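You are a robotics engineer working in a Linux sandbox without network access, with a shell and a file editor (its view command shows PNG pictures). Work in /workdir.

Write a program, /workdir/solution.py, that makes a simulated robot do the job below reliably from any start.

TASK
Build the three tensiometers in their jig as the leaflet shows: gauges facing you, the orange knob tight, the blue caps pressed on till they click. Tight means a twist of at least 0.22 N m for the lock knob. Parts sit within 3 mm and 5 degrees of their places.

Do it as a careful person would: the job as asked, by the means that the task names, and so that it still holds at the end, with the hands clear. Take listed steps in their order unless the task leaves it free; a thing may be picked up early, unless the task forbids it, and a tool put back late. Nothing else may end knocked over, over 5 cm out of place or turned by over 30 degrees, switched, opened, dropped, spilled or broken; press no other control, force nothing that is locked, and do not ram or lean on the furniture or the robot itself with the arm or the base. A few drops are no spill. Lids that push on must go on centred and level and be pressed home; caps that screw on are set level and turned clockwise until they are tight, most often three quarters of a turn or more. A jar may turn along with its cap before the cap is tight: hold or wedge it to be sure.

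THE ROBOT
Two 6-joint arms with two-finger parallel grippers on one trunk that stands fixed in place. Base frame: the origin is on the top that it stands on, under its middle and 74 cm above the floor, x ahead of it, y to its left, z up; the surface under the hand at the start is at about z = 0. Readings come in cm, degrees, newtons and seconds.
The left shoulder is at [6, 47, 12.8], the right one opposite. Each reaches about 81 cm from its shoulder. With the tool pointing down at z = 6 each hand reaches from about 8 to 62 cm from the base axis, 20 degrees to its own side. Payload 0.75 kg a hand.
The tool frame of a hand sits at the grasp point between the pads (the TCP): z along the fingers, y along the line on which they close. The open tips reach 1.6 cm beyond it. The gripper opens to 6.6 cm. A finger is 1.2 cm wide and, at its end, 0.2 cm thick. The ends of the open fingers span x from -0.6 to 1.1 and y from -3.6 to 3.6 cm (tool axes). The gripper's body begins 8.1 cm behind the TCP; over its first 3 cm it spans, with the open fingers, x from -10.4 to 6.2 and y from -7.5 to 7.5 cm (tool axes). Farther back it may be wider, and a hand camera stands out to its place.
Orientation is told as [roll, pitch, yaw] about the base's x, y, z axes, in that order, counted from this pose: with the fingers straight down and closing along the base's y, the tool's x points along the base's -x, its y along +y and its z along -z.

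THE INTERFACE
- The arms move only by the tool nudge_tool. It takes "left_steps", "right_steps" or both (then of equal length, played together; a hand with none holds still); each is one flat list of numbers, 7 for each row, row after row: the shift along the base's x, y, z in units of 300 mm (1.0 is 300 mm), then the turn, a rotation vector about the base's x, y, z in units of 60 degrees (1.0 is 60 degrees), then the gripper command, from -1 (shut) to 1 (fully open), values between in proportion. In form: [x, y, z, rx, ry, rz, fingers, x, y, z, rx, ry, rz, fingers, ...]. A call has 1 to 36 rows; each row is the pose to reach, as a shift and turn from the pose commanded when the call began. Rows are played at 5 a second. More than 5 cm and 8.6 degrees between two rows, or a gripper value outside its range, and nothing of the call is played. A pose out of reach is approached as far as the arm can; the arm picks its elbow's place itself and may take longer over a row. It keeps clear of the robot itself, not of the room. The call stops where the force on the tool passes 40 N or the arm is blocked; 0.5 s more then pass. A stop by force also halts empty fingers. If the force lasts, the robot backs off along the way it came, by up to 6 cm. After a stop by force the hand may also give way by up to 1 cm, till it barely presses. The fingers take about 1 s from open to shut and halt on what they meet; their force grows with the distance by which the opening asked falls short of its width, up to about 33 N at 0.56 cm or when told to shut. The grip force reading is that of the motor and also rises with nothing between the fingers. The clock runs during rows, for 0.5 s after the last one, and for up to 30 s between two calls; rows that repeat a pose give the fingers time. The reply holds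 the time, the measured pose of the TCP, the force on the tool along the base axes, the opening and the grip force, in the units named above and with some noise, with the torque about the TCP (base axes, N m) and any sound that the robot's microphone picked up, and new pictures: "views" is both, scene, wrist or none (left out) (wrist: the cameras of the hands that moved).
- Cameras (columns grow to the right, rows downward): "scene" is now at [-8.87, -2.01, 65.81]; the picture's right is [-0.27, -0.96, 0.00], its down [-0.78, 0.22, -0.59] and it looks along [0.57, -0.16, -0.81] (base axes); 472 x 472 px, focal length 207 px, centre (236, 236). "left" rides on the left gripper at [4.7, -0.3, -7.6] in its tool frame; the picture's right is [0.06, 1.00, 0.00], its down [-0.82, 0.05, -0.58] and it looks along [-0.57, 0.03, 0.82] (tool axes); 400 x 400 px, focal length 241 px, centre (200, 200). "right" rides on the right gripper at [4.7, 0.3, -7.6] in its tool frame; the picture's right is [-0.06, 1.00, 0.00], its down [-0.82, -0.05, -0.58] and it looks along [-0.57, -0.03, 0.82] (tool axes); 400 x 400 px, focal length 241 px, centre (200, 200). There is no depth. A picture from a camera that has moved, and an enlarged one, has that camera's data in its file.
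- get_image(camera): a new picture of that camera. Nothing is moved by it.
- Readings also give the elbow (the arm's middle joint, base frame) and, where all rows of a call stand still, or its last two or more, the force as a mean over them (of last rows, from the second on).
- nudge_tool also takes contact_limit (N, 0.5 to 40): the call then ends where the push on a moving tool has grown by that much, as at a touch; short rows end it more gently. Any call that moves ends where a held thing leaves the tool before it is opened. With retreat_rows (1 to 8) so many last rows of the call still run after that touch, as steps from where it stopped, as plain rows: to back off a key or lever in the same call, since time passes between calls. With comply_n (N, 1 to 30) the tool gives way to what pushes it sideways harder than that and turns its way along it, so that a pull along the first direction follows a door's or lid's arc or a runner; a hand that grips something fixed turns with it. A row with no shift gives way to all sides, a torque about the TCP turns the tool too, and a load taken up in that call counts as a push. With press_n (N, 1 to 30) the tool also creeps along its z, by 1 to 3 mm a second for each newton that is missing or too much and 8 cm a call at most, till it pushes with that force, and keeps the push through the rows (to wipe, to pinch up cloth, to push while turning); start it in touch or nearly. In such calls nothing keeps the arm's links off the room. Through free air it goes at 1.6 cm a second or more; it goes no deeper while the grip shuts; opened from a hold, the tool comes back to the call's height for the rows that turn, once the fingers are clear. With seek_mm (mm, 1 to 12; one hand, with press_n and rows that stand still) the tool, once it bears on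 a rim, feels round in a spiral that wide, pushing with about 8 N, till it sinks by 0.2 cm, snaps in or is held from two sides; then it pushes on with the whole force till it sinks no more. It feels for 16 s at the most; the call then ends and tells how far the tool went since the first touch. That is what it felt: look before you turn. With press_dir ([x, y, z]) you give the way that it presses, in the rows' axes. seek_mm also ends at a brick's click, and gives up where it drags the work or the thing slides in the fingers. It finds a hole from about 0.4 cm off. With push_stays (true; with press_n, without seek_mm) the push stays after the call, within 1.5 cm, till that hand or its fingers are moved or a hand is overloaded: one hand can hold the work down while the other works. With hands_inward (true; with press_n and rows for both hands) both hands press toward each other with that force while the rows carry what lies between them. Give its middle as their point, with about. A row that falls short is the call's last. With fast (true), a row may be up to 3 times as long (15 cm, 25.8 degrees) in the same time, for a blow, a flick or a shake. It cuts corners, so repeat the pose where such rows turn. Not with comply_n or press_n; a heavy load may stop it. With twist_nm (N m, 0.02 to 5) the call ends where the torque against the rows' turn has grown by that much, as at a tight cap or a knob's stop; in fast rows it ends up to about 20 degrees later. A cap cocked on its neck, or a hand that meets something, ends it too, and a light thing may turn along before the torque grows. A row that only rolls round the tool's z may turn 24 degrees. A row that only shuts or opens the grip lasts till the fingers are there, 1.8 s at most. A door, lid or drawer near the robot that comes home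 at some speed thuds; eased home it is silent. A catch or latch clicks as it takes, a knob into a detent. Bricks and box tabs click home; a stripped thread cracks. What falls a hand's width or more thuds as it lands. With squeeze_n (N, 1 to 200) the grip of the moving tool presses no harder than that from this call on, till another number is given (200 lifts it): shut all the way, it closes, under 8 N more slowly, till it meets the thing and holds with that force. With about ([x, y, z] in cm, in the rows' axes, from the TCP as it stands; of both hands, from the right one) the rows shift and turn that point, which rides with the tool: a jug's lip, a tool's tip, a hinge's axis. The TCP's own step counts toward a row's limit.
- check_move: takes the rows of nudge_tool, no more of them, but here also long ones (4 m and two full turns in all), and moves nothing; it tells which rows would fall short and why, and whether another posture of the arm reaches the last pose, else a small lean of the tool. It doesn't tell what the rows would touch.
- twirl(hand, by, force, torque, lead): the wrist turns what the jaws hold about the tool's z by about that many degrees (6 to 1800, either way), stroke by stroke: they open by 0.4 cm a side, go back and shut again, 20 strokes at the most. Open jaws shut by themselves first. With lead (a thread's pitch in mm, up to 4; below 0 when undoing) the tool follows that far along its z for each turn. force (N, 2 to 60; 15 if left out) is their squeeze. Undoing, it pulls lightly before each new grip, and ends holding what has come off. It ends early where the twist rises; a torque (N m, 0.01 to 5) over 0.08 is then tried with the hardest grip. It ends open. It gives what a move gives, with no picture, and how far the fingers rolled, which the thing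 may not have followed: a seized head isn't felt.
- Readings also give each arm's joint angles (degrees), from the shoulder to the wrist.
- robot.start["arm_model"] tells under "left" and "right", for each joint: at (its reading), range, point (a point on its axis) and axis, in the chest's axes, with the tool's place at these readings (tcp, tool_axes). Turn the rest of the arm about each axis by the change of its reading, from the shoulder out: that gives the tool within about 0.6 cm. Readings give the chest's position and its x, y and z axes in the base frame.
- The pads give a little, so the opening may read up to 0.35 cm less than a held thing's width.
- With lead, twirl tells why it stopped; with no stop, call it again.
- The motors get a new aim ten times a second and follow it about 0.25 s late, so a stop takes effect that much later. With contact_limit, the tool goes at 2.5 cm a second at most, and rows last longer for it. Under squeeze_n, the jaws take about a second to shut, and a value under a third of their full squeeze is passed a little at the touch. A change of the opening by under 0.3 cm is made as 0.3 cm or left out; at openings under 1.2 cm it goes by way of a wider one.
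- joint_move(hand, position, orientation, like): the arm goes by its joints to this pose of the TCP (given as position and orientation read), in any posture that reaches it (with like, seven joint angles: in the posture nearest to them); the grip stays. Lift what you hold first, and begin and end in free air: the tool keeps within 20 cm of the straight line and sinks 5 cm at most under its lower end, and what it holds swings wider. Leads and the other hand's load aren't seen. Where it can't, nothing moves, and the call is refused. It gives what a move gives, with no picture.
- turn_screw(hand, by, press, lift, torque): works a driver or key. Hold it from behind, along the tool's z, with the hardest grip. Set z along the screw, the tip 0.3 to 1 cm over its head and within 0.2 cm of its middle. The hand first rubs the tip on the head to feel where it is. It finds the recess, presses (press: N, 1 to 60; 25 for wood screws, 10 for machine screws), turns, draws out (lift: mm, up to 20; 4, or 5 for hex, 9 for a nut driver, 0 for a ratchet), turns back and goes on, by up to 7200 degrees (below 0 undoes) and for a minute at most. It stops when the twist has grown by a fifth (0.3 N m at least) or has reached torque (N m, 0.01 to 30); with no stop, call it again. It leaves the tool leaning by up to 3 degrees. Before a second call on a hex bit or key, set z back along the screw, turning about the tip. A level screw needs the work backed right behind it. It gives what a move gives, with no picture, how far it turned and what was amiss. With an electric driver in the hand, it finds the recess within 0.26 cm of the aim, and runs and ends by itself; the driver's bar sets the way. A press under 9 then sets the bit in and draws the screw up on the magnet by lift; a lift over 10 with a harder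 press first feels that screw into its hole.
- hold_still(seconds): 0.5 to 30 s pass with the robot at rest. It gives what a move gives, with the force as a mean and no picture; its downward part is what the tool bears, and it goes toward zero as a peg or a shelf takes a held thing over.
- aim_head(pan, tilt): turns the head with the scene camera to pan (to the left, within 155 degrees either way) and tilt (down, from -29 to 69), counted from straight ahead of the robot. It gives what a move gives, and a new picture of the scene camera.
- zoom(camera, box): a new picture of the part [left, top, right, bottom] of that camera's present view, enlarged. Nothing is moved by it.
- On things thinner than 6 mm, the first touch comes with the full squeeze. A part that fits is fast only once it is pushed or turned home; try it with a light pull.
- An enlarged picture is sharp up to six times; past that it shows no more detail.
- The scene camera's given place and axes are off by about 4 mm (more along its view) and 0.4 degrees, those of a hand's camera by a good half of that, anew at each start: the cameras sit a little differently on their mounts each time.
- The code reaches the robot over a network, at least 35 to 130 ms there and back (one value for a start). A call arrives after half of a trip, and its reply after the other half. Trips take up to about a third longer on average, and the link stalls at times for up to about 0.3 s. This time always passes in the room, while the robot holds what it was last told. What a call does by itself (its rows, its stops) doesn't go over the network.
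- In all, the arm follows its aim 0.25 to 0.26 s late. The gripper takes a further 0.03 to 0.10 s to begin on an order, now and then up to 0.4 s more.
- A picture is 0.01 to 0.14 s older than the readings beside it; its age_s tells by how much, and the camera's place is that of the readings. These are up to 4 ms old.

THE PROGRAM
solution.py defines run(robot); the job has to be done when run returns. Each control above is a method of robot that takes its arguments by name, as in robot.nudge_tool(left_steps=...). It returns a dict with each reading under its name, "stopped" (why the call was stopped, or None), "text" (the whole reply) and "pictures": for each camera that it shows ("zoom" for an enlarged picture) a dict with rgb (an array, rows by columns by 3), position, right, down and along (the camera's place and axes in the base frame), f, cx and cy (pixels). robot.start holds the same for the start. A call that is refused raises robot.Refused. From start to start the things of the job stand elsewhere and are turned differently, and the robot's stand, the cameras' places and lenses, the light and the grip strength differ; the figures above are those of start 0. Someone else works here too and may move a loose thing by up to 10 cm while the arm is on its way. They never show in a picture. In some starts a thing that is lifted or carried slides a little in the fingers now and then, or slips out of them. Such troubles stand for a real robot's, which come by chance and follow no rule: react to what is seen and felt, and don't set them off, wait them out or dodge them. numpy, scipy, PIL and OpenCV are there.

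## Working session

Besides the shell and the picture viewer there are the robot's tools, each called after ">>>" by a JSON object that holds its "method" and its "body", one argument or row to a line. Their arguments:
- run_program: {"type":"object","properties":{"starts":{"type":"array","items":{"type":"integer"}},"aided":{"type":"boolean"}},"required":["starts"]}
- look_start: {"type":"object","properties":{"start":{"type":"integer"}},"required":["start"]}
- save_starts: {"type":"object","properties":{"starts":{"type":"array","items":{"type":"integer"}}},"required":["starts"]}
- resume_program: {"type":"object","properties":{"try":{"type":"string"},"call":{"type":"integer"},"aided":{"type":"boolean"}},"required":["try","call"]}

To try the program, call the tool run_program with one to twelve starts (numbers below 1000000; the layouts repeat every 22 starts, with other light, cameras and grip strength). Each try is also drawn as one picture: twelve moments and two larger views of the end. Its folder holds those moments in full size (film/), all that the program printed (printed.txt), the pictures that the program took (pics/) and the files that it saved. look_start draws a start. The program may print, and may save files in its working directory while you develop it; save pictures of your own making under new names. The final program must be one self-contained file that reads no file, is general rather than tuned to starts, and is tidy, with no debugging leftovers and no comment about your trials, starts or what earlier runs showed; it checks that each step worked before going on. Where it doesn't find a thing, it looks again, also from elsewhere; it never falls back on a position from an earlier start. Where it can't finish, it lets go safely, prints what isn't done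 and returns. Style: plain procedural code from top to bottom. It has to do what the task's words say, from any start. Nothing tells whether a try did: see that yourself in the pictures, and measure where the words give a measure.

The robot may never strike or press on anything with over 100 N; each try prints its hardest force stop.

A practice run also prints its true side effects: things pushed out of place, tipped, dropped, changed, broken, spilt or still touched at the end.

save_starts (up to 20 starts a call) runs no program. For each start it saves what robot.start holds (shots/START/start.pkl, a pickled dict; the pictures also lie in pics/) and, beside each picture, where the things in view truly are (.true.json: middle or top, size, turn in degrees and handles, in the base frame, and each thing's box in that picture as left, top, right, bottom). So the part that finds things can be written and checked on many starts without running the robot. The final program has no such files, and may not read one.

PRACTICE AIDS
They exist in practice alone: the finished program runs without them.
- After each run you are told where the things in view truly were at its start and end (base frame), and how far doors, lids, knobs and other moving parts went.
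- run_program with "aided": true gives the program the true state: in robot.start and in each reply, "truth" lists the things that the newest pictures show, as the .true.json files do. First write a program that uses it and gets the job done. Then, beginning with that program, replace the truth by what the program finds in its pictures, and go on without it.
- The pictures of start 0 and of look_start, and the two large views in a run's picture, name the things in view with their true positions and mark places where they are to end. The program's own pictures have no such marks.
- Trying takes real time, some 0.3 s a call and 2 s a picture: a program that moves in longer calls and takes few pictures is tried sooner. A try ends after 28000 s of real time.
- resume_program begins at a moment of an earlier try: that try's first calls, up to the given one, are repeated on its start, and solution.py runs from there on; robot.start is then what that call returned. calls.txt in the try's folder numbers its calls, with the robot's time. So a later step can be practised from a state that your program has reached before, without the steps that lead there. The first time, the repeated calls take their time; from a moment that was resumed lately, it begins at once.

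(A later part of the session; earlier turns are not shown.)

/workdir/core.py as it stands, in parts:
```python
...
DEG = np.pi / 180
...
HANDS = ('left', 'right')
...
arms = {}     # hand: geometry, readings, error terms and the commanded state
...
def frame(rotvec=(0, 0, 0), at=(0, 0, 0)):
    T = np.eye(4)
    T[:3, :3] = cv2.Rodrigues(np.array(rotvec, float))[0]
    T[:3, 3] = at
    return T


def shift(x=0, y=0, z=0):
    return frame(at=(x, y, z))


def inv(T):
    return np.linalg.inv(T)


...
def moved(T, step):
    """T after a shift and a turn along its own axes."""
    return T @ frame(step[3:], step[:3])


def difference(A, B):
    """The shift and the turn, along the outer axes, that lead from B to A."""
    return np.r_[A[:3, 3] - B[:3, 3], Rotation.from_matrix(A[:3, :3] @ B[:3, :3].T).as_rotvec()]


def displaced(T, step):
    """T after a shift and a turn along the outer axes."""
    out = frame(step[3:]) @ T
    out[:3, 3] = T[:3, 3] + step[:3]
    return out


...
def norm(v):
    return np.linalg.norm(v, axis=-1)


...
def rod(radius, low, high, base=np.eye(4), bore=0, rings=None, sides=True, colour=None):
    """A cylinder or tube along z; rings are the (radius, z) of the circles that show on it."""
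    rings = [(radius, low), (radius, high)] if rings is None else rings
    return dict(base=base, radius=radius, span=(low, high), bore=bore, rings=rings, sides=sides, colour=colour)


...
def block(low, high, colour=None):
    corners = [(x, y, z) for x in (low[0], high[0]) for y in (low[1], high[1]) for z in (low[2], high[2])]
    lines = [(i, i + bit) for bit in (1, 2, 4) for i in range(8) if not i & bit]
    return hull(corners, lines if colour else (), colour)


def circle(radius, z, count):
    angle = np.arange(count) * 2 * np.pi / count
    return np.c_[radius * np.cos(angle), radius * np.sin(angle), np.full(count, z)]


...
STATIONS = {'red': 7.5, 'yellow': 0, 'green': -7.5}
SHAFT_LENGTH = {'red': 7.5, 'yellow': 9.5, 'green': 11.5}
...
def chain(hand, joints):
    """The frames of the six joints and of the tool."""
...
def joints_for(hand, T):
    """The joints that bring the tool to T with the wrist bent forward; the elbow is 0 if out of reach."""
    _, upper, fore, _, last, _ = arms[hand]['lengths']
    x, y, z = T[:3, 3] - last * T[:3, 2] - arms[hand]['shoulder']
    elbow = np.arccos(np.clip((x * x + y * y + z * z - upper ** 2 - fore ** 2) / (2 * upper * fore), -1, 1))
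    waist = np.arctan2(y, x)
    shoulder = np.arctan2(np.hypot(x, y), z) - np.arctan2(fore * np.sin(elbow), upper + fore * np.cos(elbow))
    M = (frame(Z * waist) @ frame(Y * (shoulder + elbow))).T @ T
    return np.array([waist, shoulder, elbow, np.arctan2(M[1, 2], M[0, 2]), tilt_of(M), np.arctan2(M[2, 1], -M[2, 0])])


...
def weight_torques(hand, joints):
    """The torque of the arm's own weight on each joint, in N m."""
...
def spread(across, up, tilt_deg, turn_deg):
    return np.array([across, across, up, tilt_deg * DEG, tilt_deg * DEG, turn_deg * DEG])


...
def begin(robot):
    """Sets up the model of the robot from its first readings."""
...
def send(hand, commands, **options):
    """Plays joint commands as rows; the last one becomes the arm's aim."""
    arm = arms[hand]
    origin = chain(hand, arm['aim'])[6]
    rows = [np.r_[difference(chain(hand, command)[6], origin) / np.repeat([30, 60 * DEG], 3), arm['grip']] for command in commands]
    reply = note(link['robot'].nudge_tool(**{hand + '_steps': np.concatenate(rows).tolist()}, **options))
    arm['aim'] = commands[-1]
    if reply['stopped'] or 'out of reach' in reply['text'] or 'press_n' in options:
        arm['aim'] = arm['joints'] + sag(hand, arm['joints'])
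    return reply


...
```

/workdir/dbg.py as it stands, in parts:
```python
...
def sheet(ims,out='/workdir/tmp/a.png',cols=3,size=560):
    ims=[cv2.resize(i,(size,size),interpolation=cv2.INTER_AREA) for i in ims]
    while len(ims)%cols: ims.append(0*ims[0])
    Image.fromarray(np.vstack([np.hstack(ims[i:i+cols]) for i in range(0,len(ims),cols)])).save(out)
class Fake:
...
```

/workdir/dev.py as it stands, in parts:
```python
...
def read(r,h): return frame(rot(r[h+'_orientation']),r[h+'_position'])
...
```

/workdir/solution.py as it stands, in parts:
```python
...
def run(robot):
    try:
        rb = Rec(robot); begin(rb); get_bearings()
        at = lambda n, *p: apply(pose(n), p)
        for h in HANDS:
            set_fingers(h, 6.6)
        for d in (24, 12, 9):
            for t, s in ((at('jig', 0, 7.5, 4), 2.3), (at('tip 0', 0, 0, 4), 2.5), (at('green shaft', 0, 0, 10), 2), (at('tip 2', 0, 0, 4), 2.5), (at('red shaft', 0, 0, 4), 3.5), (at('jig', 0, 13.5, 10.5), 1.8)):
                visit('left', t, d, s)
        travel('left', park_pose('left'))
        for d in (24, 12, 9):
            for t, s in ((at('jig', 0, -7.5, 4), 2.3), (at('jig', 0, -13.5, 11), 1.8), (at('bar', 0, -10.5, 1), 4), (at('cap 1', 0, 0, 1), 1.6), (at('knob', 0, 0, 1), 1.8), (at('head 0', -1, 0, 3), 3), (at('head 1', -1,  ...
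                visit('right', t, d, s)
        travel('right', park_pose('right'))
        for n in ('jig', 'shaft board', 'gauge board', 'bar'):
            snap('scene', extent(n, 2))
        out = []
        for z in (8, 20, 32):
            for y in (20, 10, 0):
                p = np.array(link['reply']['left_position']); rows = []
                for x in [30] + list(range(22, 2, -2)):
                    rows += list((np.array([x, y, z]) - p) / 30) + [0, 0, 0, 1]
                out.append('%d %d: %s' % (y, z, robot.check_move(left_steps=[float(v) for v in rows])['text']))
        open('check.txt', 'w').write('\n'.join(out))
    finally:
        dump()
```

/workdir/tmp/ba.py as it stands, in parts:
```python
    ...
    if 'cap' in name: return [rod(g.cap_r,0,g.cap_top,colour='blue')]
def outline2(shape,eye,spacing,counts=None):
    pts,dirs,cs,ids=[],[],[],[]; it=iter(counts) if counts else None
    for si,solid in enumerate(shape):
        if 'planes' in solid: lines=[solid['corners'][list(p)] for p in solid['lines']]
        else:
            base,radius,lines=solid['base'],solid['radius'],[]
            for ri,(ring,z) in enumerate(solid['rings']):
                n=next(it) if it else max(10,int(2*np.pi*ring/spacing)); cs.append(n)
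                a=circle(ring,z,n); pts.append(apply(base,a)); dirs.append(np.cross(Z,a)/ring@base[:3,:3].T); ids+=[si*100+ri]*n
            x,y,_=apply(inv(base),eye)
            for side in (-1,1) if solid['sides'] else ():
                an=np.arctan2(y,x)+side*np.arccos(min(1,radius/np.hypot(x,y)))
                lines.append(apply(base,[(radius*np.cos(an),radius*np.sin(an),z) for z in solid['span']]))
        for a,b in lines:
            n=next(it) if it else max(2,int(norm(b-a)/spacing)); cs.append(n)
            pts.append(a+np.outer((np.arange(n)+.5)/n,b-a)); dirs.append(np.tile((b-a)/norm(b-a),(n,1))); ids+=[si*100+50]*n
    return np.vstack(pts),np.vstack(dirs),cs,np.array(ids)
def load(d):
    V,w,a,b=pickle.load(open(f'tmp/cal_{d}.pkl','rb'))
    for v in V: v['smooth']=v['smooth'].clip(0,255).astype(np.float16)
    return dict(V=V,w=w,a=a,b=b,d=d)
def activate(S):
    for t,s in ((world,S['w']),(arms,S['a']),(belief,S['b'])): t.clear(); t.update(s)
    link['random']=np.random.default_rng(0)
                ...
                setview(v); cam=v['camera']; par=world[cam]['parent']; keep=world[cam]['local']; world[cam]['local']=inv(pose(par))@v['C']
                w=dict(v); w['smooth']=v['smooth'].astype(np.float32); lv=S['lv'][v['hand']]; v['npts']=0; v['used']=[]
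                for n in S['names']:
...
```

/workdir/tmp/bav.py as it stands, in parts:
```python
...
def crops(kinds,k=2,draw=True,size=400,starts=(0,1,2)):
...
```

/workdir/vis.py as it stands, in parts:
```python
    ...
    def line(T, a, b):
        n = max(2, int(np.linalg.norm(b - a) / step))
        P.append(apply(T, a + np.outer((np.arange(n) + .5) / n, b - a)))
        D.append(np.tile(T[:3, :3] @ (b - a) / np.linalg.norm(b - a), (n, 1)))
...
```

View /workdir/tmp/a.png

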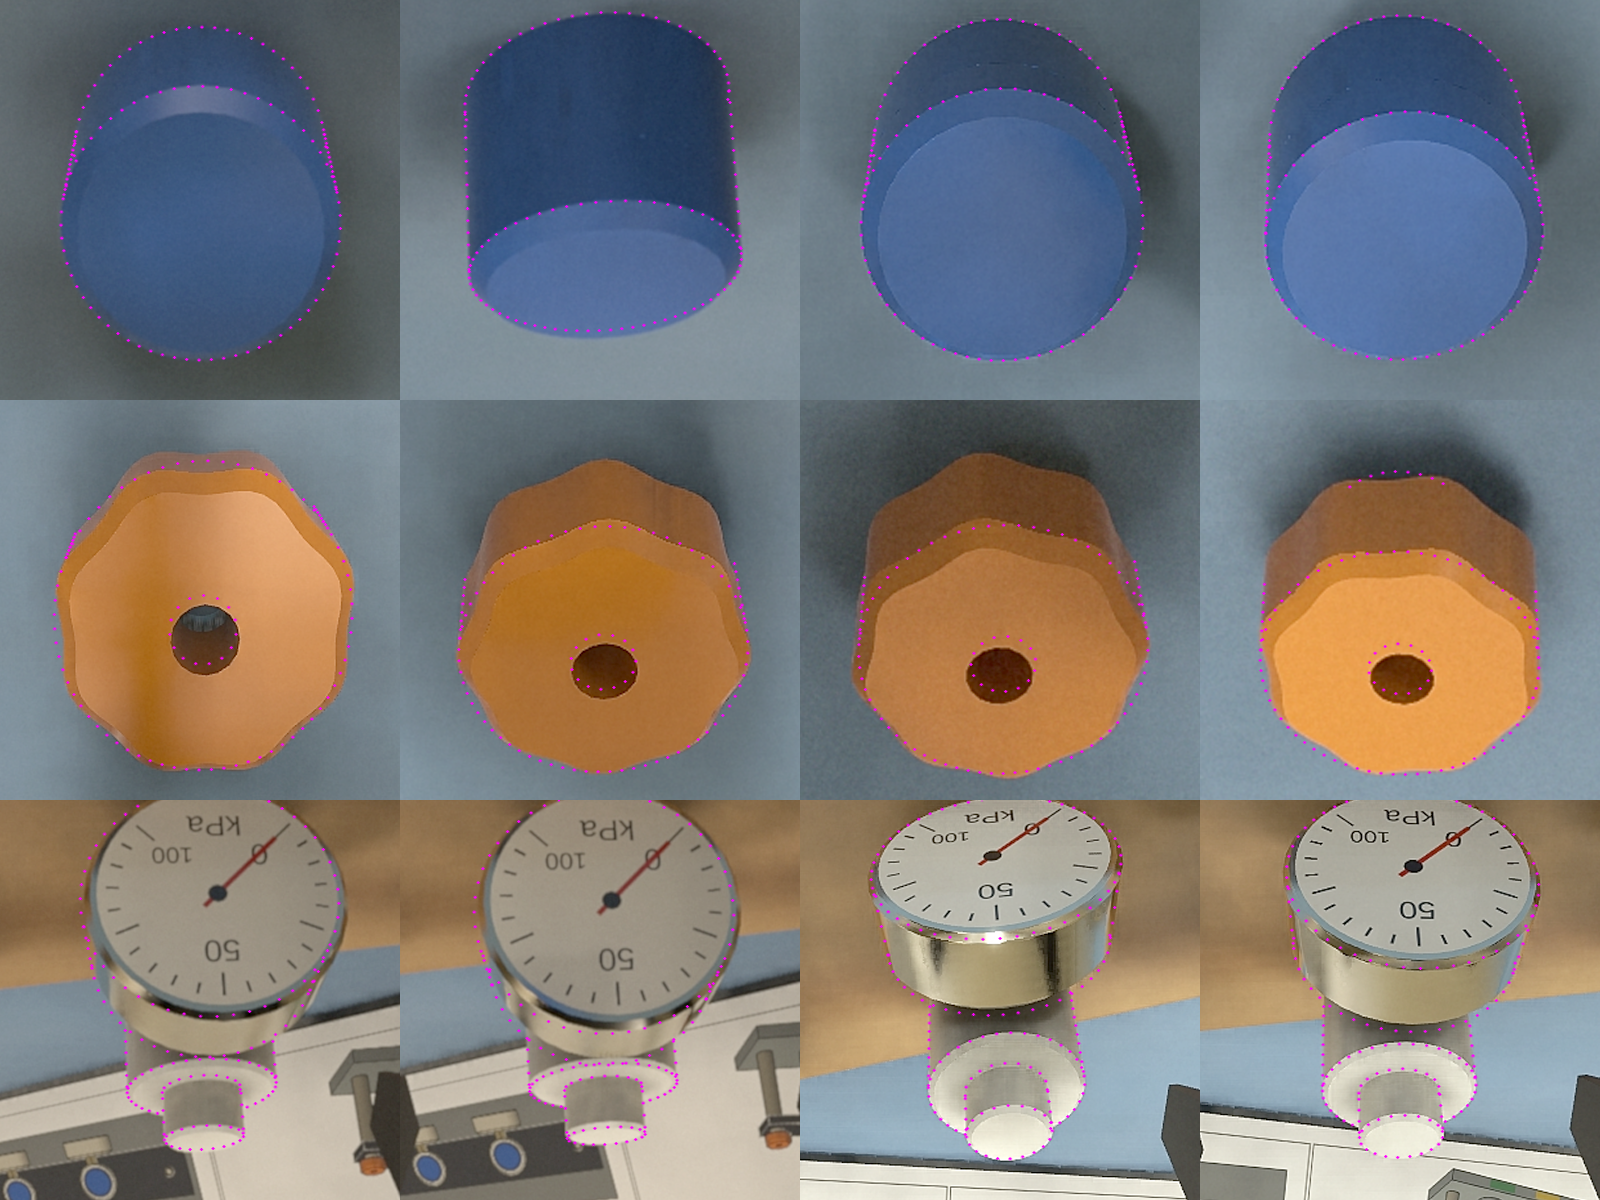

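```bash
cd /workdir && cat > tmp/bav2.py <<'E'
import sys; sys.path.insert(0,'/workdir/tmp')
from bav import *
sheet(crops([('jig',(0,7.5,3.8),2.6),('jig',(0,-13.5,11.3),1.9),('jig',(0,13.5,11),1.7),('jig',(-4,15,1),2.),('tip 0',(0,0,5),2.2),('green shaft',(0,0,11.2),1.6)],2),cols=4,size=400)
E
python3 tmp/bav2.py
```

```text
(no output)
```

View /workdir/tmp/a.png

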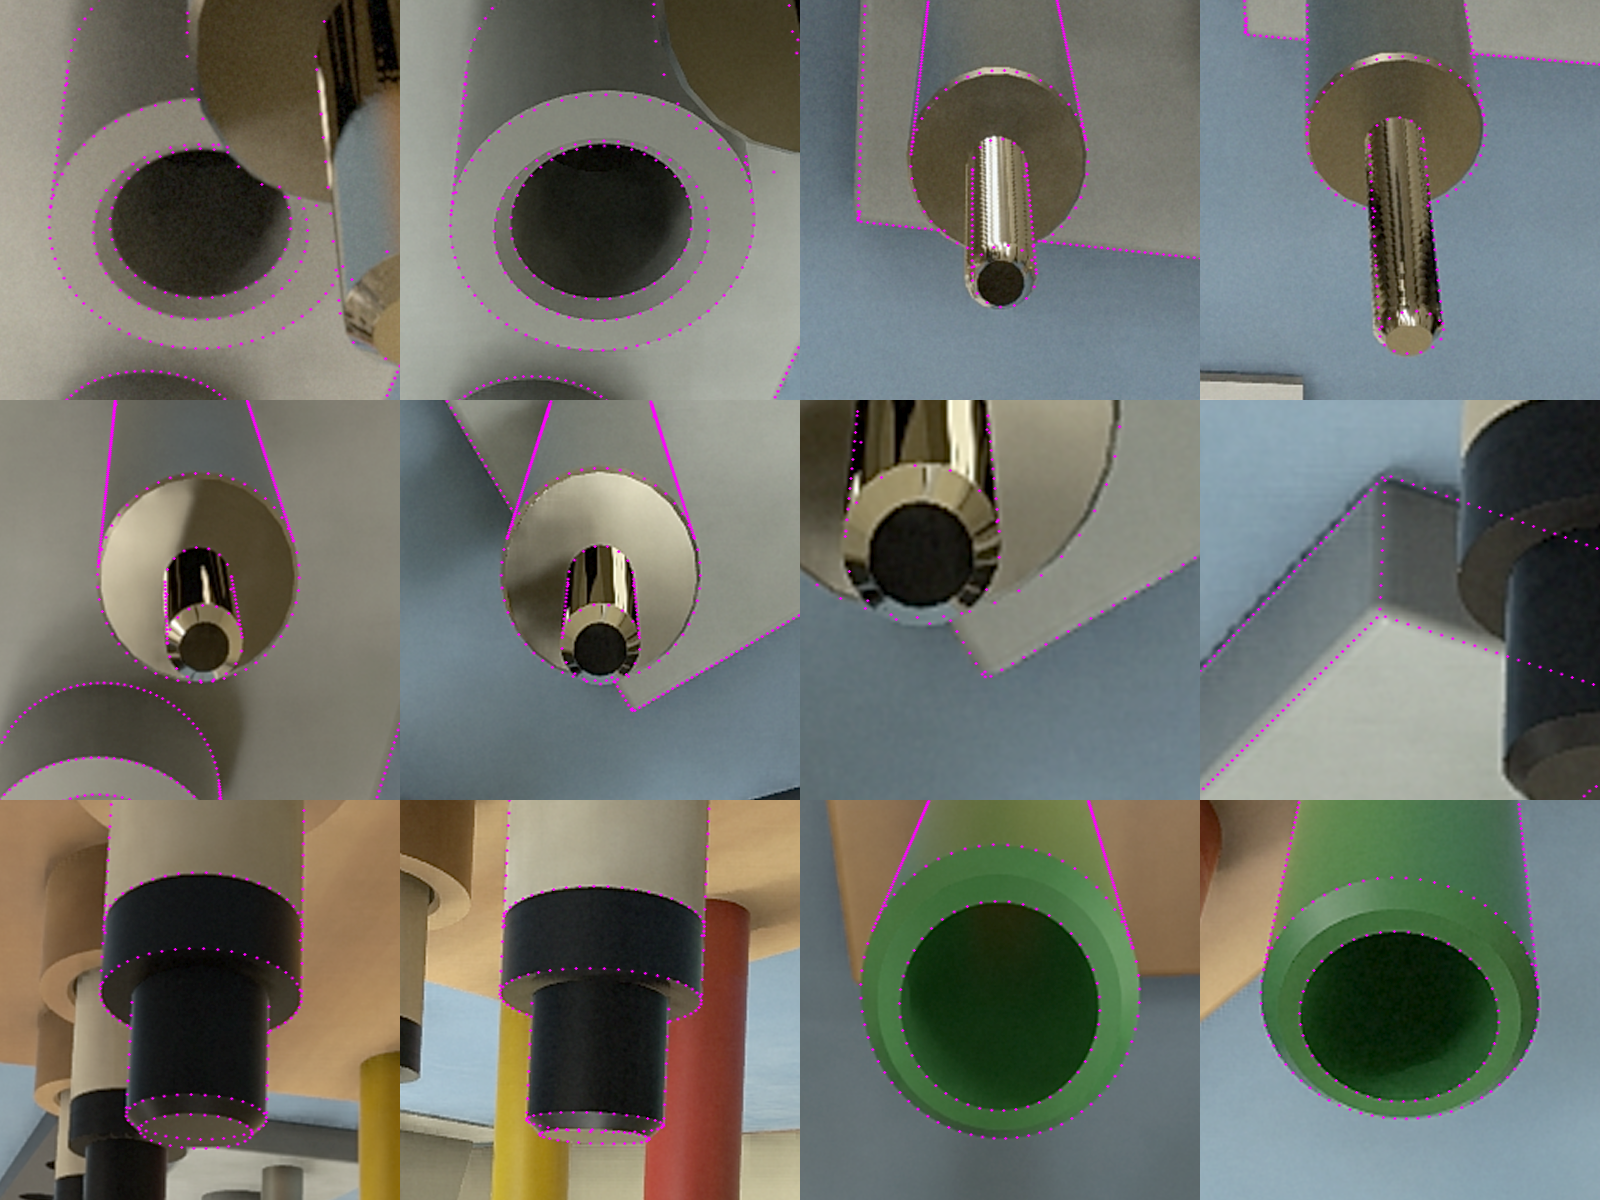

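```bash
cd /workdir && python3 - <<'E'
s=open('tmp/ba.py').read()
a=s.index('P0=dict'); b=s.index('def outline2')
s=s[:a]+'''P0=dict(plate_x=4.45,plate_y=15.45,plate_top=1.5,sock_r=1.9,sock_top=4.55,sock_ch=1.35,sock_b=1.15,sock_bz=4.35,post_r=.89,post_top=10.47,pin_r=.3,pin_l=12.2,pin_rt=13.,post_y=13.5,stud_r=.29,pin_tr=.19,
 sb_x=7.46,sb_y=9.46,sb_top=1.5,cup_r=1.8,cup_top=3.6,cup_b=1.3,cup_x=4.2,gb_x=3.96,gb_y=10.46,gb_top=1.5,
 bar_x=2.,bar_y=15.,bar_t=1.2,bar_h=1.2,bar_p=.36,
 tip_r=1.1,col_r=1.1,col_lo=4.2,col_hi=5.0,spi_r=.75,spi_hi=6.35,spi_tr=.6,spi_top=6.5,
 sh_r=1.1,sh_ch=.15,sh_b=.78,sh_d=0.,
 hd_r=1.5,hd_top=4.42,nip_r=.79,nip_top=5.42,dial_r=1.9,dial_a=2.15,dial_b=3.45,dial_z=2.72,dial_fr=1.72,dial_f=3.55,
 kn_r=1.42,kn_lo=.7,kn_top=2.03,kn_h=.32,kn_hz=2.2,kn_tr=1.27,cap_r=1.2,cap_top=1.6,cap_tr=1.0,cap_tz=1.8)
def shape_of(name,p):
    g=type('o',(),p)
    if name=='jig':
        S=[block((-g.plate_x,-g.plate_y,0),(g.plate_x,g.plate_y,g.plate_top),'grey')]
        S+=[rod(g.sock_r,g.plate_top,g.sock_top,shift(y=y),1.35,[(g.sock_r,g.plate_top),(g.sock_r,g.sock_top),(g.sock_ch,g.sock_top),(g.sock_b,g.sock_bz)]) for y in STATIONS.values()]
        S+=[rod(g.post_r,g.plate_top,g.post_top,shift(y=y)) for y in (g.post_y,-g.post_y)]
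        return S+[rod(g.pin_r,g.post_top,g.pin_l-.15,shift(y=g.post_y),rings=[(g.pin_tr,g.pin_l)]),rod(g.stud_r,g.post_top,g.pin_rt-.15,shift(y=-g.post_y),rings=[(g.pin_tr,g.pin_rt)])]
    if name=='shaft board':
        return [block((-g.sb_x,-g.sb_y,0),(g.sb_x,g.sb_y,g.sb_top),'wood')]+[rod(g.cup_r,g.sb_top,g.cup_top,shift(-g.cup_x,y),1.3,[(g.cup_r,g.sb_top),(g.cup_r,g.cup_top),(g.cup_b,g.cup_top)]) for y in (6.2,0,-6.2)]
    if name=='gauge board': return [block((-g.gb_x,-g.gb_y,0),(g.gb_x,g.gb_y,g.gb_top),'wood')]
    if name=='bar': return [block((-g.bar_x,-g.bar_y,0),(g.bar_x,g.bar_y,g.bar_t),'dark')]+[rod(r,g.bar_t,g.bar_t,shift(y=y),rings=[(r,g.bar_t)],sides=False) for y,r in ((g.post_y,g.bar_p),(7.5,g.bar_h),(0,g.bar_h),(-7.5,g.bar_h),(-g.post_y,g.bar_p))]
    if 'tip' in name: return [rod(g.tip_r,.6,g.col_lo,rings=()),rod(g.col_r,g.col_lo,g.col_hi,colour='black'),rod(g.spi_r,g.col_hi,g.spi_hi,rings=[(g.spi_tr,g.spi_top),(g.spi_r,g.spi_hi)],colour='black')]
    if 'shaft' in name:
        col=name.split()[0]; top=SHAFT_LENGTH[col]+g.sh_d
        return [rod(g.sh_r,0,top-g.sh_ch,rings=[(g.sh_r,0),(g.sh_r,top-g.sh_ch),(g.sh_b,top)],colour=col)]
    if 'head' in name: return [rod(g.hd_r,0,g.hd_top,colour='white'),rod(g.nip_r,g.hd_top,g.nip_top),rod(g.dial_r,g.dial_a,g.dial_b,frame(-Y*np.pi/2,(0,0,g.dial_z)),rings=[(g.dial_r,g.dial_a),(g.dial_fr,g.dial_f)])]
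    if name=='knob': return [rod(g.kn_r,g.kn_lo,g.kn_top,rings=[(g.kn_r,g.kn_top),(g.kn_h,g.kn_hz),(g.kn_tr,g.kn_hz),(g.kn_r,g.kn_lo)],colour='orange')]
    if 'cap' in name: return [rod(g.cap_r,0,g.cap_top,rings=[(g.cap_r,0),(g.cap_r,g.cap_top),(g.cap_tr,g.cap_tz)],colour='blue')]
def nearest_edges(view, pixels, normals, reach):
    steps = np.arange(-2 * reach - 2, 2 * reach + 3) / 2
    along = normals[:, ::-1] * (-1, 1)
    profile = 0
    for aside in (-1.5, 0, 1.5):
        grid = ((pixels + aside * along)[:, None] + steps[:, None] * normals[:, None]).astype(np.float32)
        profile = profile + cv2.remap(view['linear'], grid, None, cv2.INTER_CUBIC, borderMode=cv2.BORDER_REPLICATE) / 3
    level = profile.mean(1, keepdims=True).clip(1e-4) ** (1 / 2.2)
    slope = norm((profile[:, 2:] - profile[:, :-2]) / (2.2 * (level + 0.02) ** 1.2)) / (level.mean(2) + 0.1)
    before, middle, after = slope[:, :-2], slope[:, 1:-1], slope[:, 2:]
    peaks = (middle >= before) & (middle > after) & (middle > 0.035)
    best = np.arange(len(pixels)), (peaks * np.sqrt(middle) * np.exp(-(steps[2:-2] / (0.8 * reach)) ** 2)).argmax(1)
    offsets = steps[2:-2][best[1]] + 0.25 * (before - after)[best] / np.minimum((before - 2 * middle + after)[best], -1e-6)
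    return offsets * peaks[best], (middle[best] / 0.12).clip(0, 1) * peaks[best]
'''+s[b:]
s=s.replace("    for v in V: v['smooth']=v['smooth'].clip(0,255).astype(np.float16)\n","    L={l['n']:l for l in pickle.load(open(f'runs/{d}/log.pkl','rb'))}\n    for v in V: v['smooth']=L[v['n']]['r']['pictures']['zoom']['rgb']\n")
s=s.replace("w['smooth']=v['smooth'].astype(np.float32);","w['smooth']=v['smooth'].astype(np.float32); w['linear']=cv2.GaussianBlur((w['smooth']/255)**2.2,(0,0),.7);")
open('tmp/ba.py','w').write(s)
E
export OMP_NUM_THREADS=1; time python3 tmp/ba.py
```

```text
0 147243 median abs 0.5974635034799576
1 148864 median abs 0.2731480614071729
2 150693 median abs 0.21767510285331415
3 147653 median abs 0.1940382202829579
4 148581 median abs 0.1848454871551889
5 148834 median abs 0.1803429392273264
plate_x 4.432(-0.02), plate_y 15.425(-0.03), plate_top 1.535(+0.03), sock_r 1.895(-0.01), sock_top 4.571(+0.02), sock_ch 1.345(-0.01), sock_b 1.147(-0.00), sock_bz 4.370(+0.02), post_r 0.895(+0.00), post_top 10.483(+0.01), pin_r 0.300(-0.00), pin_l 12.253(+0.05), pin_rt 13.040(+0.04), post_y 13.497(-0.00), stud_r 0.279(-0.01), pin_tr 0.201(+0.01), sb_x 7.458(-0.00), sb_y 9.448(-0.01), sb_top 1.536(+0.04), cup_r 1.795(-0.01), cup_top 3.589(-0.01), cup_b 1.296(-0.00), cup_x 4.188(-0.01), gb_x 3.961(+0.00), gb_y 10.455(-0.00), gb_top 1.502(+0.00), bar_x 2.005(+0.01), bar_y 15.007(+0.01), bar_t 1.218(+0.02), bar_h 1.206(+0.01), bar_p 0.366(+0.01), tip_r 1.098(-0.00), col_r 1.101(+0.00), col_lo 4.191(-0.01), col_hi 4.996(-0.00), spi_r 0.751(+0.00), spi_hi 6.347(-0.00), spi_tr 0.602(+0.00), spi_top 6.500(+0.00), sh_r 1.096(-0.00), sh_ch 0.152(+0.00), sh_b 0.775(-0.01), sh_d 0.007(+0.01), hd_r 1.495(-0.00), hd_top 4.416(-0.00), nip_r 0.790(-0.00), nip_top 5.412(-0.01), dial_r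 1.863(-0.04), dial_a 2.091(-0.06), dial_b 3.450(+0.00), dial_z 2.668(-0.05), dial_fr 1.788(+0.07), dial_f 3.507(-0.04), kn_r 1.447(+0.03), kn_lo 0.783(+0.08), kn_top 1.957(-0.07), kn_h 0.327(+0.01), kn_hz 2.107(-0.09), kn_tr 1.302(+0.03), cap_r 1.197(-0.00), cap_top 1.614(+0.01), cap_tr 1.047(+0.05), cap_tz 1.755(-0.05)
010_start0 {'left': array([ 0.0007, -0.001 , -0.4566]), 'right': array([ 0.001 , -0.0006, -0.4817]), 'scene': array([ 0.0026,  0.0007, -0.2553])}
010_start2 {'left': array([-0.0001, -0.0004, -0.3529]), 'right': array([ 0.0002,  0.0005, -0.3373]), 'scene': array([ 0.0012,  0.0015, -0.2783])}
010_start5 {'left': array([-0.    , -0.0013, -0.336 ]), 'right': array([-0.0001, -0.0003, -0.3127]), 'scene': array([ 0.0015,  0.0005, -0.2441])}
bar/50:0.98,0.14 bar/100:0.96,0.28 bar/200:0.90,0.17 bar/300:0.90,0.18 bar/400:0.91,0.17 bar/500:0.95,0.26 cap/0:0.96,0.15 cap/1:0.95,0.34 cap/2:0.89,0.38 cap/50:0.97,0.15 gauge board/50:0.97,0.25 head/0:0.82,0.36 head/1:0.95,0.28 head/50:0.92,0.37 head/100:0.86,0.80 head/101:0.93,0.42 head/150:0.86,0.45 head/200:0.85,0.70 head/201:0.91,0.48 head/250:0.78,0.98 jig/50:0.92,0.32 jig/100:0.90,0.36 jig/101:0.80,0.20 jig/102:0.91,0.34 jig/103:1.00,0.23 jig/150:0.89,0.30 jig/200:0.98,0.32 jig/201:0.89,0.19 jig/202:0.96,0.41 jig/203:0.99,0.28 jig/250:0.94,0.27 jig/300:0.79,0.42 jig/301:0.79,0.22 jig/302:0.89,0.31 jig/303:0.99,0.22 jig/350:0.82,0.35 jig/400:0.97,0.39 jig/401:0.84,0.70 jig/450:0.96,0.24 jig/500:0.90,0.39 jig/501:0.89,0.64 jig/550:0.95,0.23 jig/600:0.93,0.56 jig/650:0.91,0.39 jig/700:0.93,0.56 jig/750:0.94,0.58 knob/0:0.89,0.73 knob/1:0.93,0.61 knob/2:0.90,0.55 knob/3:0.89,0.60 knob/50:0.97,0.48 shaft/0:0.93,0.22 shaft/1:0.93,0.33 shaft/2:0.99,0.22 shaft/50:0.95,0.19 shaft board/50:0.97,0.33 shaft board/100:0.80,0.40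 shaft board/101:0.83,0.27 shaft board/102:0.95,0.28 shaft board/150:0.82,0.37 shaft board/200:0.90,0.41 shaft board/201:0.77,0.21 shaft board/202:0.95,0.26 shaft board/250:0.82,0.36 shaft board/300:0.85,0.44 shaft board/301:0.79,0.28 shaft board/302:0.96,0.27 shaft board/350:0.82,0.28 tip/50:0.95,0.39 tip/100:0.99,0.23 tip/101:0.81,0.37 tip/150:0.99,0.25 tip/200:0.85,0.52 tip/201:0.86,0.48 tip/250:0.96,0.42
real	2m6.930s
user	2m6.243s
sys	0m0.592s
```

```bash
cd /workdir && cat > tmp/armfit.py <<'E'
import sys; sys.path.insert(0,'/workdir'); sys.path.insert(0,'/workdir/tmp')
from ba import *
from scipy.optimize import least_squares
SS,p=pickle.load(open('tmp/ba.pkl','rb'))
def terms(h,q,kind):
    t=weight_torques(h,q)
    if kind==0: return np.c_[np.eye(6),np.diag(t)],np.array([1.2,1.2,1.5,2,2,3,1e-3,.3,.3,1,1,1])*DEG
    if kind==1: return np.c_[np.eye(6),np.diag(t),np.diag(np.tanh(t/.1))],np.array([1.2,1.2,1.5,2,2,3,1e-3,.3,.3,1,1,1]+[.5]*6)*DEG
    if kind==2: return np.c_[np.eye(6),np.diag(t),np.diag(q-Q0)],np.array([1.2,1.2,1.5,2,2,3,1e-3,.3,.3,1,1,1]+[.5]*6)*DEG
Q0=np.array([0,0,1.5,0,1.2,0])
for kind in (0,1,2):
  for S in SS:
    activate(S); VV={h:[v for v in S['V'] if v['hand']==h and np.sqrt(np.linalg.eigvalsh(inv(v['info']+np.eye(6))[3:,3:]).max())<.15*DEG] for h in HANDS}
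    TT={h:[terms(h,v['joints'][h],kind)[0] for v in VV[h]] for h in HANDS}; sg=terms('left',Q0,kind)[1]; n=len(sg)
    def res(x,raw=False):
        out=[];W=moved(np.eye(4),x[:6])
        for i,h in enumerate(HANDS):
            e=x[6+i*(n+6):6+i*(n+6)+n]; m=x[6+i*(n+6)+n:6+(i+1)*(n+6)]
            r=np.array([difference(W@v['C']@inv(moved(arms[h]['mount'],m)),chain(h,v['joints'][h]+t@e)[6]) for v,t in zip(VV[h],TT[h])])
            if raw: print(kind,S['d'],h,len(r),'rms',np.sqrt((r**2).mean(0))*[1,1,1,57.3,57.3,57.3],'e',e/DEG,'m',m*[1,1,1,57.3,57.3,57.3] if kind==0 else '')
            out+=[(r/spread(.05,.05,.15,.15)).ravel(),e/sg,m/spread(.2,.35,.25,.25)]
        return np.concatenate(out+[x[:6]/spread(1,.1,.1,1)])
    x=least_squares(res,np.zeros(6+2*(n+6)),loss='soft_l1',max_nfev=12).x; res(x,True)
E
export OMP_NUM_THREADS=1; time python3 tmp/armfit.py
```

```text
0 010_start0 left 34 rms [0.22 0.38 0.11 0.13 0.18 0.11] e [-0.36 -0.21 -0.04  0.89 -0.83 -0.65 -0.    0.01  0.06  0.3   0.17 -0.  ] m [-0.   -0.   -0.   -0.03  0.08 -0.47]
0 010_start0 right 32 rms [0.07 0.09 0.05 0.11 0.15 0.11] e [-0.94  0.02 -0.01  1.16  0.82  1.83  0.    0.04  0.    0.02  0.08 -0.  ] m [-0.    0.   -0.    0.13 -1.11  1.75]
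0 010_start2 left 35 rms [0.22 0.29 0.14 0.91 0.54 0.71] e [ 1.18 -0.09  0.08  0.53  0.69 -0.25 -0.   -0.08  0.4  -0.04  0.07  0.  ] m [ 0.    0.   -0.   -0.1   0.16 -0.23]
0 010_start2 right 24 rms [0.27 0.59 0.26 1.2  1.75 1.12] e [ 0.39  0.03 -0.14  0.27 -0.47  0.26 -0.    0.16 -0.47  0.05  0.07  0.  ] m [-0.   -0.    0.    0.18 -0.08  0.26]
0 010_start5 left 33 rms [0.52 0.57 0.4  2.76 3.19 2.23] e [ 0.24  0.08  0.   -1.57 -0.41 -0.7  -0.   -0.14 -0.22  0.   -0.04 -0.  ] m [ 0.   -0.    0.   -0.17  0.5  -0.57]
0 010_start5 right 29 rms [0.25 0.3  0.28 1.59 3.14 0.64] e [-0.25  0.04 -0.07 -1.34 -0.36 -0.11 -0.    0.07 -0.11  0.13  0.1  -0.  ] m [ 0.   -0.   -0.    0.2   0.48  0.16]
1 010_start0 left 34 rms [0.18 0.31 0.09 0.2  0.28 0.17] e [-0.4  -0.11 -0.02  0.91 -0.81 -0.69  0.    0.02  0.05  0.2   0.11 -0.   -0.   -0.1  -0.01  0.33  0.33  0.  ] m 
1 010_start0 right 32 rms [0.06 0.09 0.05 0.1  0.16 0.13] e [-0.92  0.03 -0.02  1.15  0.85  1.82  0.    0.04 -0.   -0.05  0.02 -0.    0.    0.03 -0.02  0.11  0.1   0.  ] m 
1 010_start2 left 35 rms [0.06 0.1  0.05 0.23 0.12 0.22] e [ 1.24  0.01  0.13  0.97  2.29 -0.4   0.   -0.03  0.12  0.01 -0.18  0.    0.    0.01  0.13 -0.11 -0.06  0.  ] m 
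1 010_start2 right 24 rms [0.14 0.3  0.17 0.71 1.   0.49] e [ 1.14  0.13 -0.14  0.08 -1.58  1.11 -0.    0.11 -0.3  -0.04  0.1   0.   -0.    0.12 -0.14 -0.1   0.23 -0.  ] m 
1 010_start5 left 33 rms [0.11 0.11 0.13 0.31 0.53 0.92] e [ 2.16 -0.45  0.28 -6.34 -1.65  0.38  0.   -0.   -0.07  0.07  0.21 -0.   -0.   -0.44  0.27  0.54  0.37 -0.  ] m 
1 010_start5 right 29 rms [0.08 0.08 0.04 0.27 0.21 0.16] e [ 1.08 -0.05  0.04 -3.95 -2.15  0.62  0.    0.01  0.05  0.21  0.13  0.   -0.   -0.05  0.04  0.37  0.39  0.  ] m 
2 010_start0 left 34 rms [0.15 0.34 0.07 0.1  0.16 0.11] e [ 0.2  -0.33 -0.2   0.94 -0.72 -0.8  -0.    0.    0.09  0.32  0.46  0.    0.69  0.29  0.18 -0.41 -0.14 -0.08] m 
2 010_start0 right 32 rms [0.05 0.08 0.04 0.12 0.11 0.14] e [-0.77  0.1  -0.12  1.02  0.95  1.85 -0.    0.03 -0.01  0.01  0.08 -0.    0.06 -0.11  0.06  0.01 -0.09  0.01] m 
2 010_start2 left 35 rms [0.17 0.27 0.15 0.92 0.5  0.64] e [ 0.67 -0.07  0.1   0.37  0.68 -0.2  -0.   -0.09  0.43 -0.05  0.03  0.   -0.71  0.01 -0.14  0.08  0.02  0.08] m 
2 010_start2 right 24 rms [0.2  0.57 0.27 1.22 1.69 1.21] e [ 0.35  0.04 -0.15  0.25 -0.45  0.25  0.    0.17 -0.48  0.04  0.07  0.    0.26  0.   -0.03 -0.05 -0.05  0.09] m 
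2 010_start5 left 33 rms [0.54 0.58 0.43 3.15 3.5  2.56] e [ 0.11  0.04 -0.02 -1.19 -0.3  -0.54 -0.   -0.11 -0.23  0.   -0.03 -0.   -0.17 -0.02  0.2  -0.16 -0.04 -0.1 ] m 
2 010_start5 right 29 rms [0.27 0.33 0.3  1.86 3.34 0.67] e [-0.26  0.05 -0.08 -1.05 -0.28 -0.1  -0.    0.1  -0.16  0.09  0.08  0.    0.01 -0.02  0.07 -0.14 -0.07 -0.14] m 
real	0m31.834s
user	0m31.744s
sys	0m0.048s
```

```bash
cd /workdir && python3 - <<'E'
s=open('tmp/armfit.py').read()
s=s.replace("    x=least_squares(res,np.zeros(6+2*(n+6)),loss='soft_l1',max_nfev=12).x; res(x,True)","""    x=np.zeros(6+2*(n+6))
    for it in range(5):
        r=res(x); J=np.array([(res(x+1e-6*e)-r)/1e-6 for e in np.eye(len(x))]).T; w=1/np.sqrt(1+(r/2)**2) if it>1 else np.ones(len(r))
        x-=np.linalg.solve(J.T@(J*w[:,None]),J.T@(w*r))
    res(x,True)""").replace("for kind in (0,1,2)","for kind in (0,1)")
open('tmp/armfit.py','w').write(s)
E
export OMP_NUM_THREADS=1; time python3 tmp/armfit.py
```

```text
0 010_start0 left 34 rms [0.02 0.02 0.03 0.06 0.06 0.04] e [-0.61  0.1   0.09  0.91 -1.07 -1.5   0.    0.    0.02  0.    0.08  0.  ] m [-0.02 -0.14 -0.47 -0.08  0.   -0.01]
0 010_start0 right 32 rms [0.02 0.06 0.04 0.1  0.11 0.11] e [-0.65  0.21 -0.14  1.01  0.96  3.98  0.    0.02 -0.01 -0.1  -0.02  0.  ] m [-0.25 -0.03 -0.01  0.16  0.03  0.09]
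0 010_start2 left 35 rms [0.04 0.03 0.03 0.11 0.07 0.11] e [ 1.03  0.25 -0.01  1.15  2.94 -1.11  0.   -0.01  0.06  0.08 -0.08  0.  ] m [ 0.04 -0.    0.07 -0.2  -0.05 -0.05]
0 010_start2 right 24 rms [0.03 0.04 0.04 0.08 0.1  0.08] e [ 1.61  0.2  -0.15 -0.36 -3.53  2.74  0.   -0.    0.03  0.12 -0.05  0.  ] m [ 0.13 -0.08  0.26  0.11 -0.25 -0.16]
0 010_start5 left 33 rms [0.03 0.03 0.04 0.08 0.08 0.09] e [ 2.32 -0.45  0.21 -6.97 -1.87  0.21  0.    0.01 -0.04 -0.03  0.01  0.  ] m [-0.01  0.19 -0.24  0.2   0.03  0.02]
0 010_start5 right 29 rms [0.02 0.03 0.02 0.06 0.1  0.06] e [ 1.06 -0.31  0.06 -4.16 -1.84  1.68  0.    0.03  0.02  0.23  0.1   0.  ] m [-0.17 -0.28 -0.06 -0.01  0.02  0.05]
1 010_start0 left 34 rms [0.02 0.02 0.03 0.05 0.06 0.04] e [-0.61  0.08  0.08  0.91 -1.07 -1.5   0.    0.    0.02  0.    0.1   0.    0.    0.01  0.01 -0.   -0.01  0.  ] m 
1 010_start0 right 32 rms [0.03 0.06 0.04 0.1  0.11 0.11] e [-0.65  0.17 -0.13  1.02  0.96  3.98  0.    0.02 -0.01 -0.07  0.    0.    0.    0.03 -0.01 -0.02 -0.01  0.  ] m 
1 010_start2 left 35 rms [0.04 0.02 0.03 0.1  0.08 0.11] e [ 1.03  0.23 -0.04  1.15  2.94 -1.1   0.   -0.02  0.07  0.26 -0.17  0.    0.    0.04 -0.   -0.05  0.04  0.  ] m 
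1 010_start2 right 24 rms [0.03 0.04 0.03 0.08 0.1  0.08] e [ 1.6   0.17 -0.09 -0.36 -3.53  2.74  0.   -0.    0.02 -0.11  0.09  0.    0.    0.03 -0.01  0.08 -0.04  0.  ] m 
1 010_start5 left 33 rms [0.03 0.03 0.04 0.08 0.07 0.09] e [ 2.32 -0.39  0.19 -6.97 -1.87  0.21  0.    0.01 -0.04 -0.11  0.13  0.    0.   -0.07  0.02  0.02 -0.05  0.  ] m 
1 010_start5 right 29 rms [0.02 0.03 0.02 0.06 0.1  0.06] e [ 1.06 -0.28  0.05 -4.16 -1.84  1.68  0.    0.03  0.02  0.24  0.15  0.    0.   -0.05  0.01 -0.03 -0.05  0.  ] m 
real	0m13.100s
user	0m13.043s
sys	0m0.056s
```

```bash
cd /workdir && cat > tmp/fric.py <<'E'
import sys; sys.path.insert(0,'/workdir')
from dbg import *
from core import *
import matplotlib; matplotlib.use('Agg'); import matplotlib.pyplot as plt
fig,ax=plt.subplots(6,3,figsize=(16,12))
for si,d in enumerate(('010_start0','010_start2','010_start5')):
    L=pickle.load(open(f'runs/{d}/log.pkl','rb')); begin(Fake(L[0]['r']))
    rows=[]
    for a,b in zip(L[1:],L[2:]):
        if a['call']!='nudge_tool': continue
        h='left' if 'left_steps' in a['args'] else 'right'
        q,aim=b['pre'][h]; st=np.array(a['args'][h+'_steps']).reshape(-1,7)
        T0=chain(h,a['pre'][h][1])[6]
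        cm=[joints_for(h,displaced(T0,s[:6]*np.repeat([30,60*DEG],3))) for s in st]
        dirn=np.sign(cm[-1]-cm[max(0,len(cm)-4)])
        if np.abs(st[:,:6]).max()<1e-6: continue
        rows.append(np.r_[h=='left',(aim-q)/DEG,weight_torques(h,q),dirn,'out of reach' in a['r']['text'] or bool(a['r']['stopped'])])
    R=np.array(rows)
    for j in range(6):
        for hh,mk in ((1,'o'),(0,'x')):
            m=R[:,0]==hh
            ax[j,si].scatter(R[m,7+j] if j in (1,2,3,4) else np.arange(len(R))[m],R[m,1+j],c=np.where(R[m,19]>0,'k',np.where(R[m,13+j]>0,'r','b')),marker=mk,s=18)
        ax[j,si].grid(); ax[j,si].set_ylim(-2.5,2.5)
plt.tight_layout(); plt.savefig('tmp/a.png',dpi=90)
E
python3 tmp/fric.py
```

```text
Traceback (most recent call last):
  File "/workdir/tmp/fric.py", line 4, in <module>
    import matplotlib; matplotlib.use('Agg'); import matplotlib.pyplot as plt
    ^^^^^^^^^^^^^^^^^
ModuleNotFoundError: No module named 'matplotlib'
```

```bash
cd /workdir && cat > tmp/plot.py <<'E'
import numpy as np,cv2
def panel(x,y,col=None,w=520,h=200,ylim=None,xlim=None,title='',line=False):
    x,y=np.asarray(x,float),np.asarray(y,float); im=np.full((h,w,3),255,'u1')
    xl=xlim or (x.min()-1e-3,x.max()+1e-3); yl=ylim or (y.min()-1e-3,y.max()+1e-3)
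    fx=lambda v:int(35+(v-xl[0])/(xl[1]-xl[0])*(w-45)); fy=lambda v:int(h-15-(v-yl[0])/(yl[1]-yl[0])*(h-25))
    for v in np.linspace(*yl,5): cv2.line(im,(35,fy(v)),(w,fy(v)),(220,220,220)); cv2.putText(im,'%.2g'%v,(0,fy(v)+4),0,.35,(0,0,0))
    for v in np.linspace(*xl,5): cv2.line(im,(fx(v),0),(fx(v),h-15),(220,220,220)); cv2.putText(im,'%.3g'%v,(fx(v)-12,h-3),0,.35,(0,0,0))
    for i in range(len(x)):
        c=(0,0,200) if col is None else col[i]
        cv2.circle(im,(fx(x[i]),fy(np.clip(y[i],*yl))),2,c,-1)
        if line and i: cv2.line(im,(fx(x[i-1]),fy(y[i-1])),(fx(x[i]),fy(y[i])),c)
    cv2.putText(im,title,(45,14),0,.45,(0,100,0)); return im
def grid(ims,cols,out='/workdir/tmp/a.png'):
    while len(ims)%cols: ims.append(ims[0]*0)
    cv2.imwrite(out,np.vstack([np.hstack(ims[i:i+cols]) for i in range(0,len(ims),cols)]))
E
python3 - <<'E'
s=open('/workdir/tmp/fric.py').read()
s=s.replace("import matplotlib; matplotlib.use('Agg'); import matplotlib.pyplot as plt\nfig,ax=plt.subplots(6,3,figsize=(16,12))","sys.path.insert(0,'/workdir/tmp'); from plot import *\nims=[None]*18")
s=s[:s.index("        for hh,mk")]+"""        col=[(0,0,0) if r[19] else ((0,0,255) if r[0] else (0,160,255)) if r[13+j]>0 else ((255,0,0) if r[0] else (255,200,0)) for r in R]
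        ims[3*j+si]=panel(R[:,7+j] if j in (1,2,3,4) else np.arange(len(R)),R[:,1+j],col,ylim=(-2,2),title=f'{d} j{j}',h=170)
grid(ims,3)
"""
open('/workdir/tmp/fric.py','w').write(s)
E
python3 tmp/fric.py
```

```text
(no output)
```

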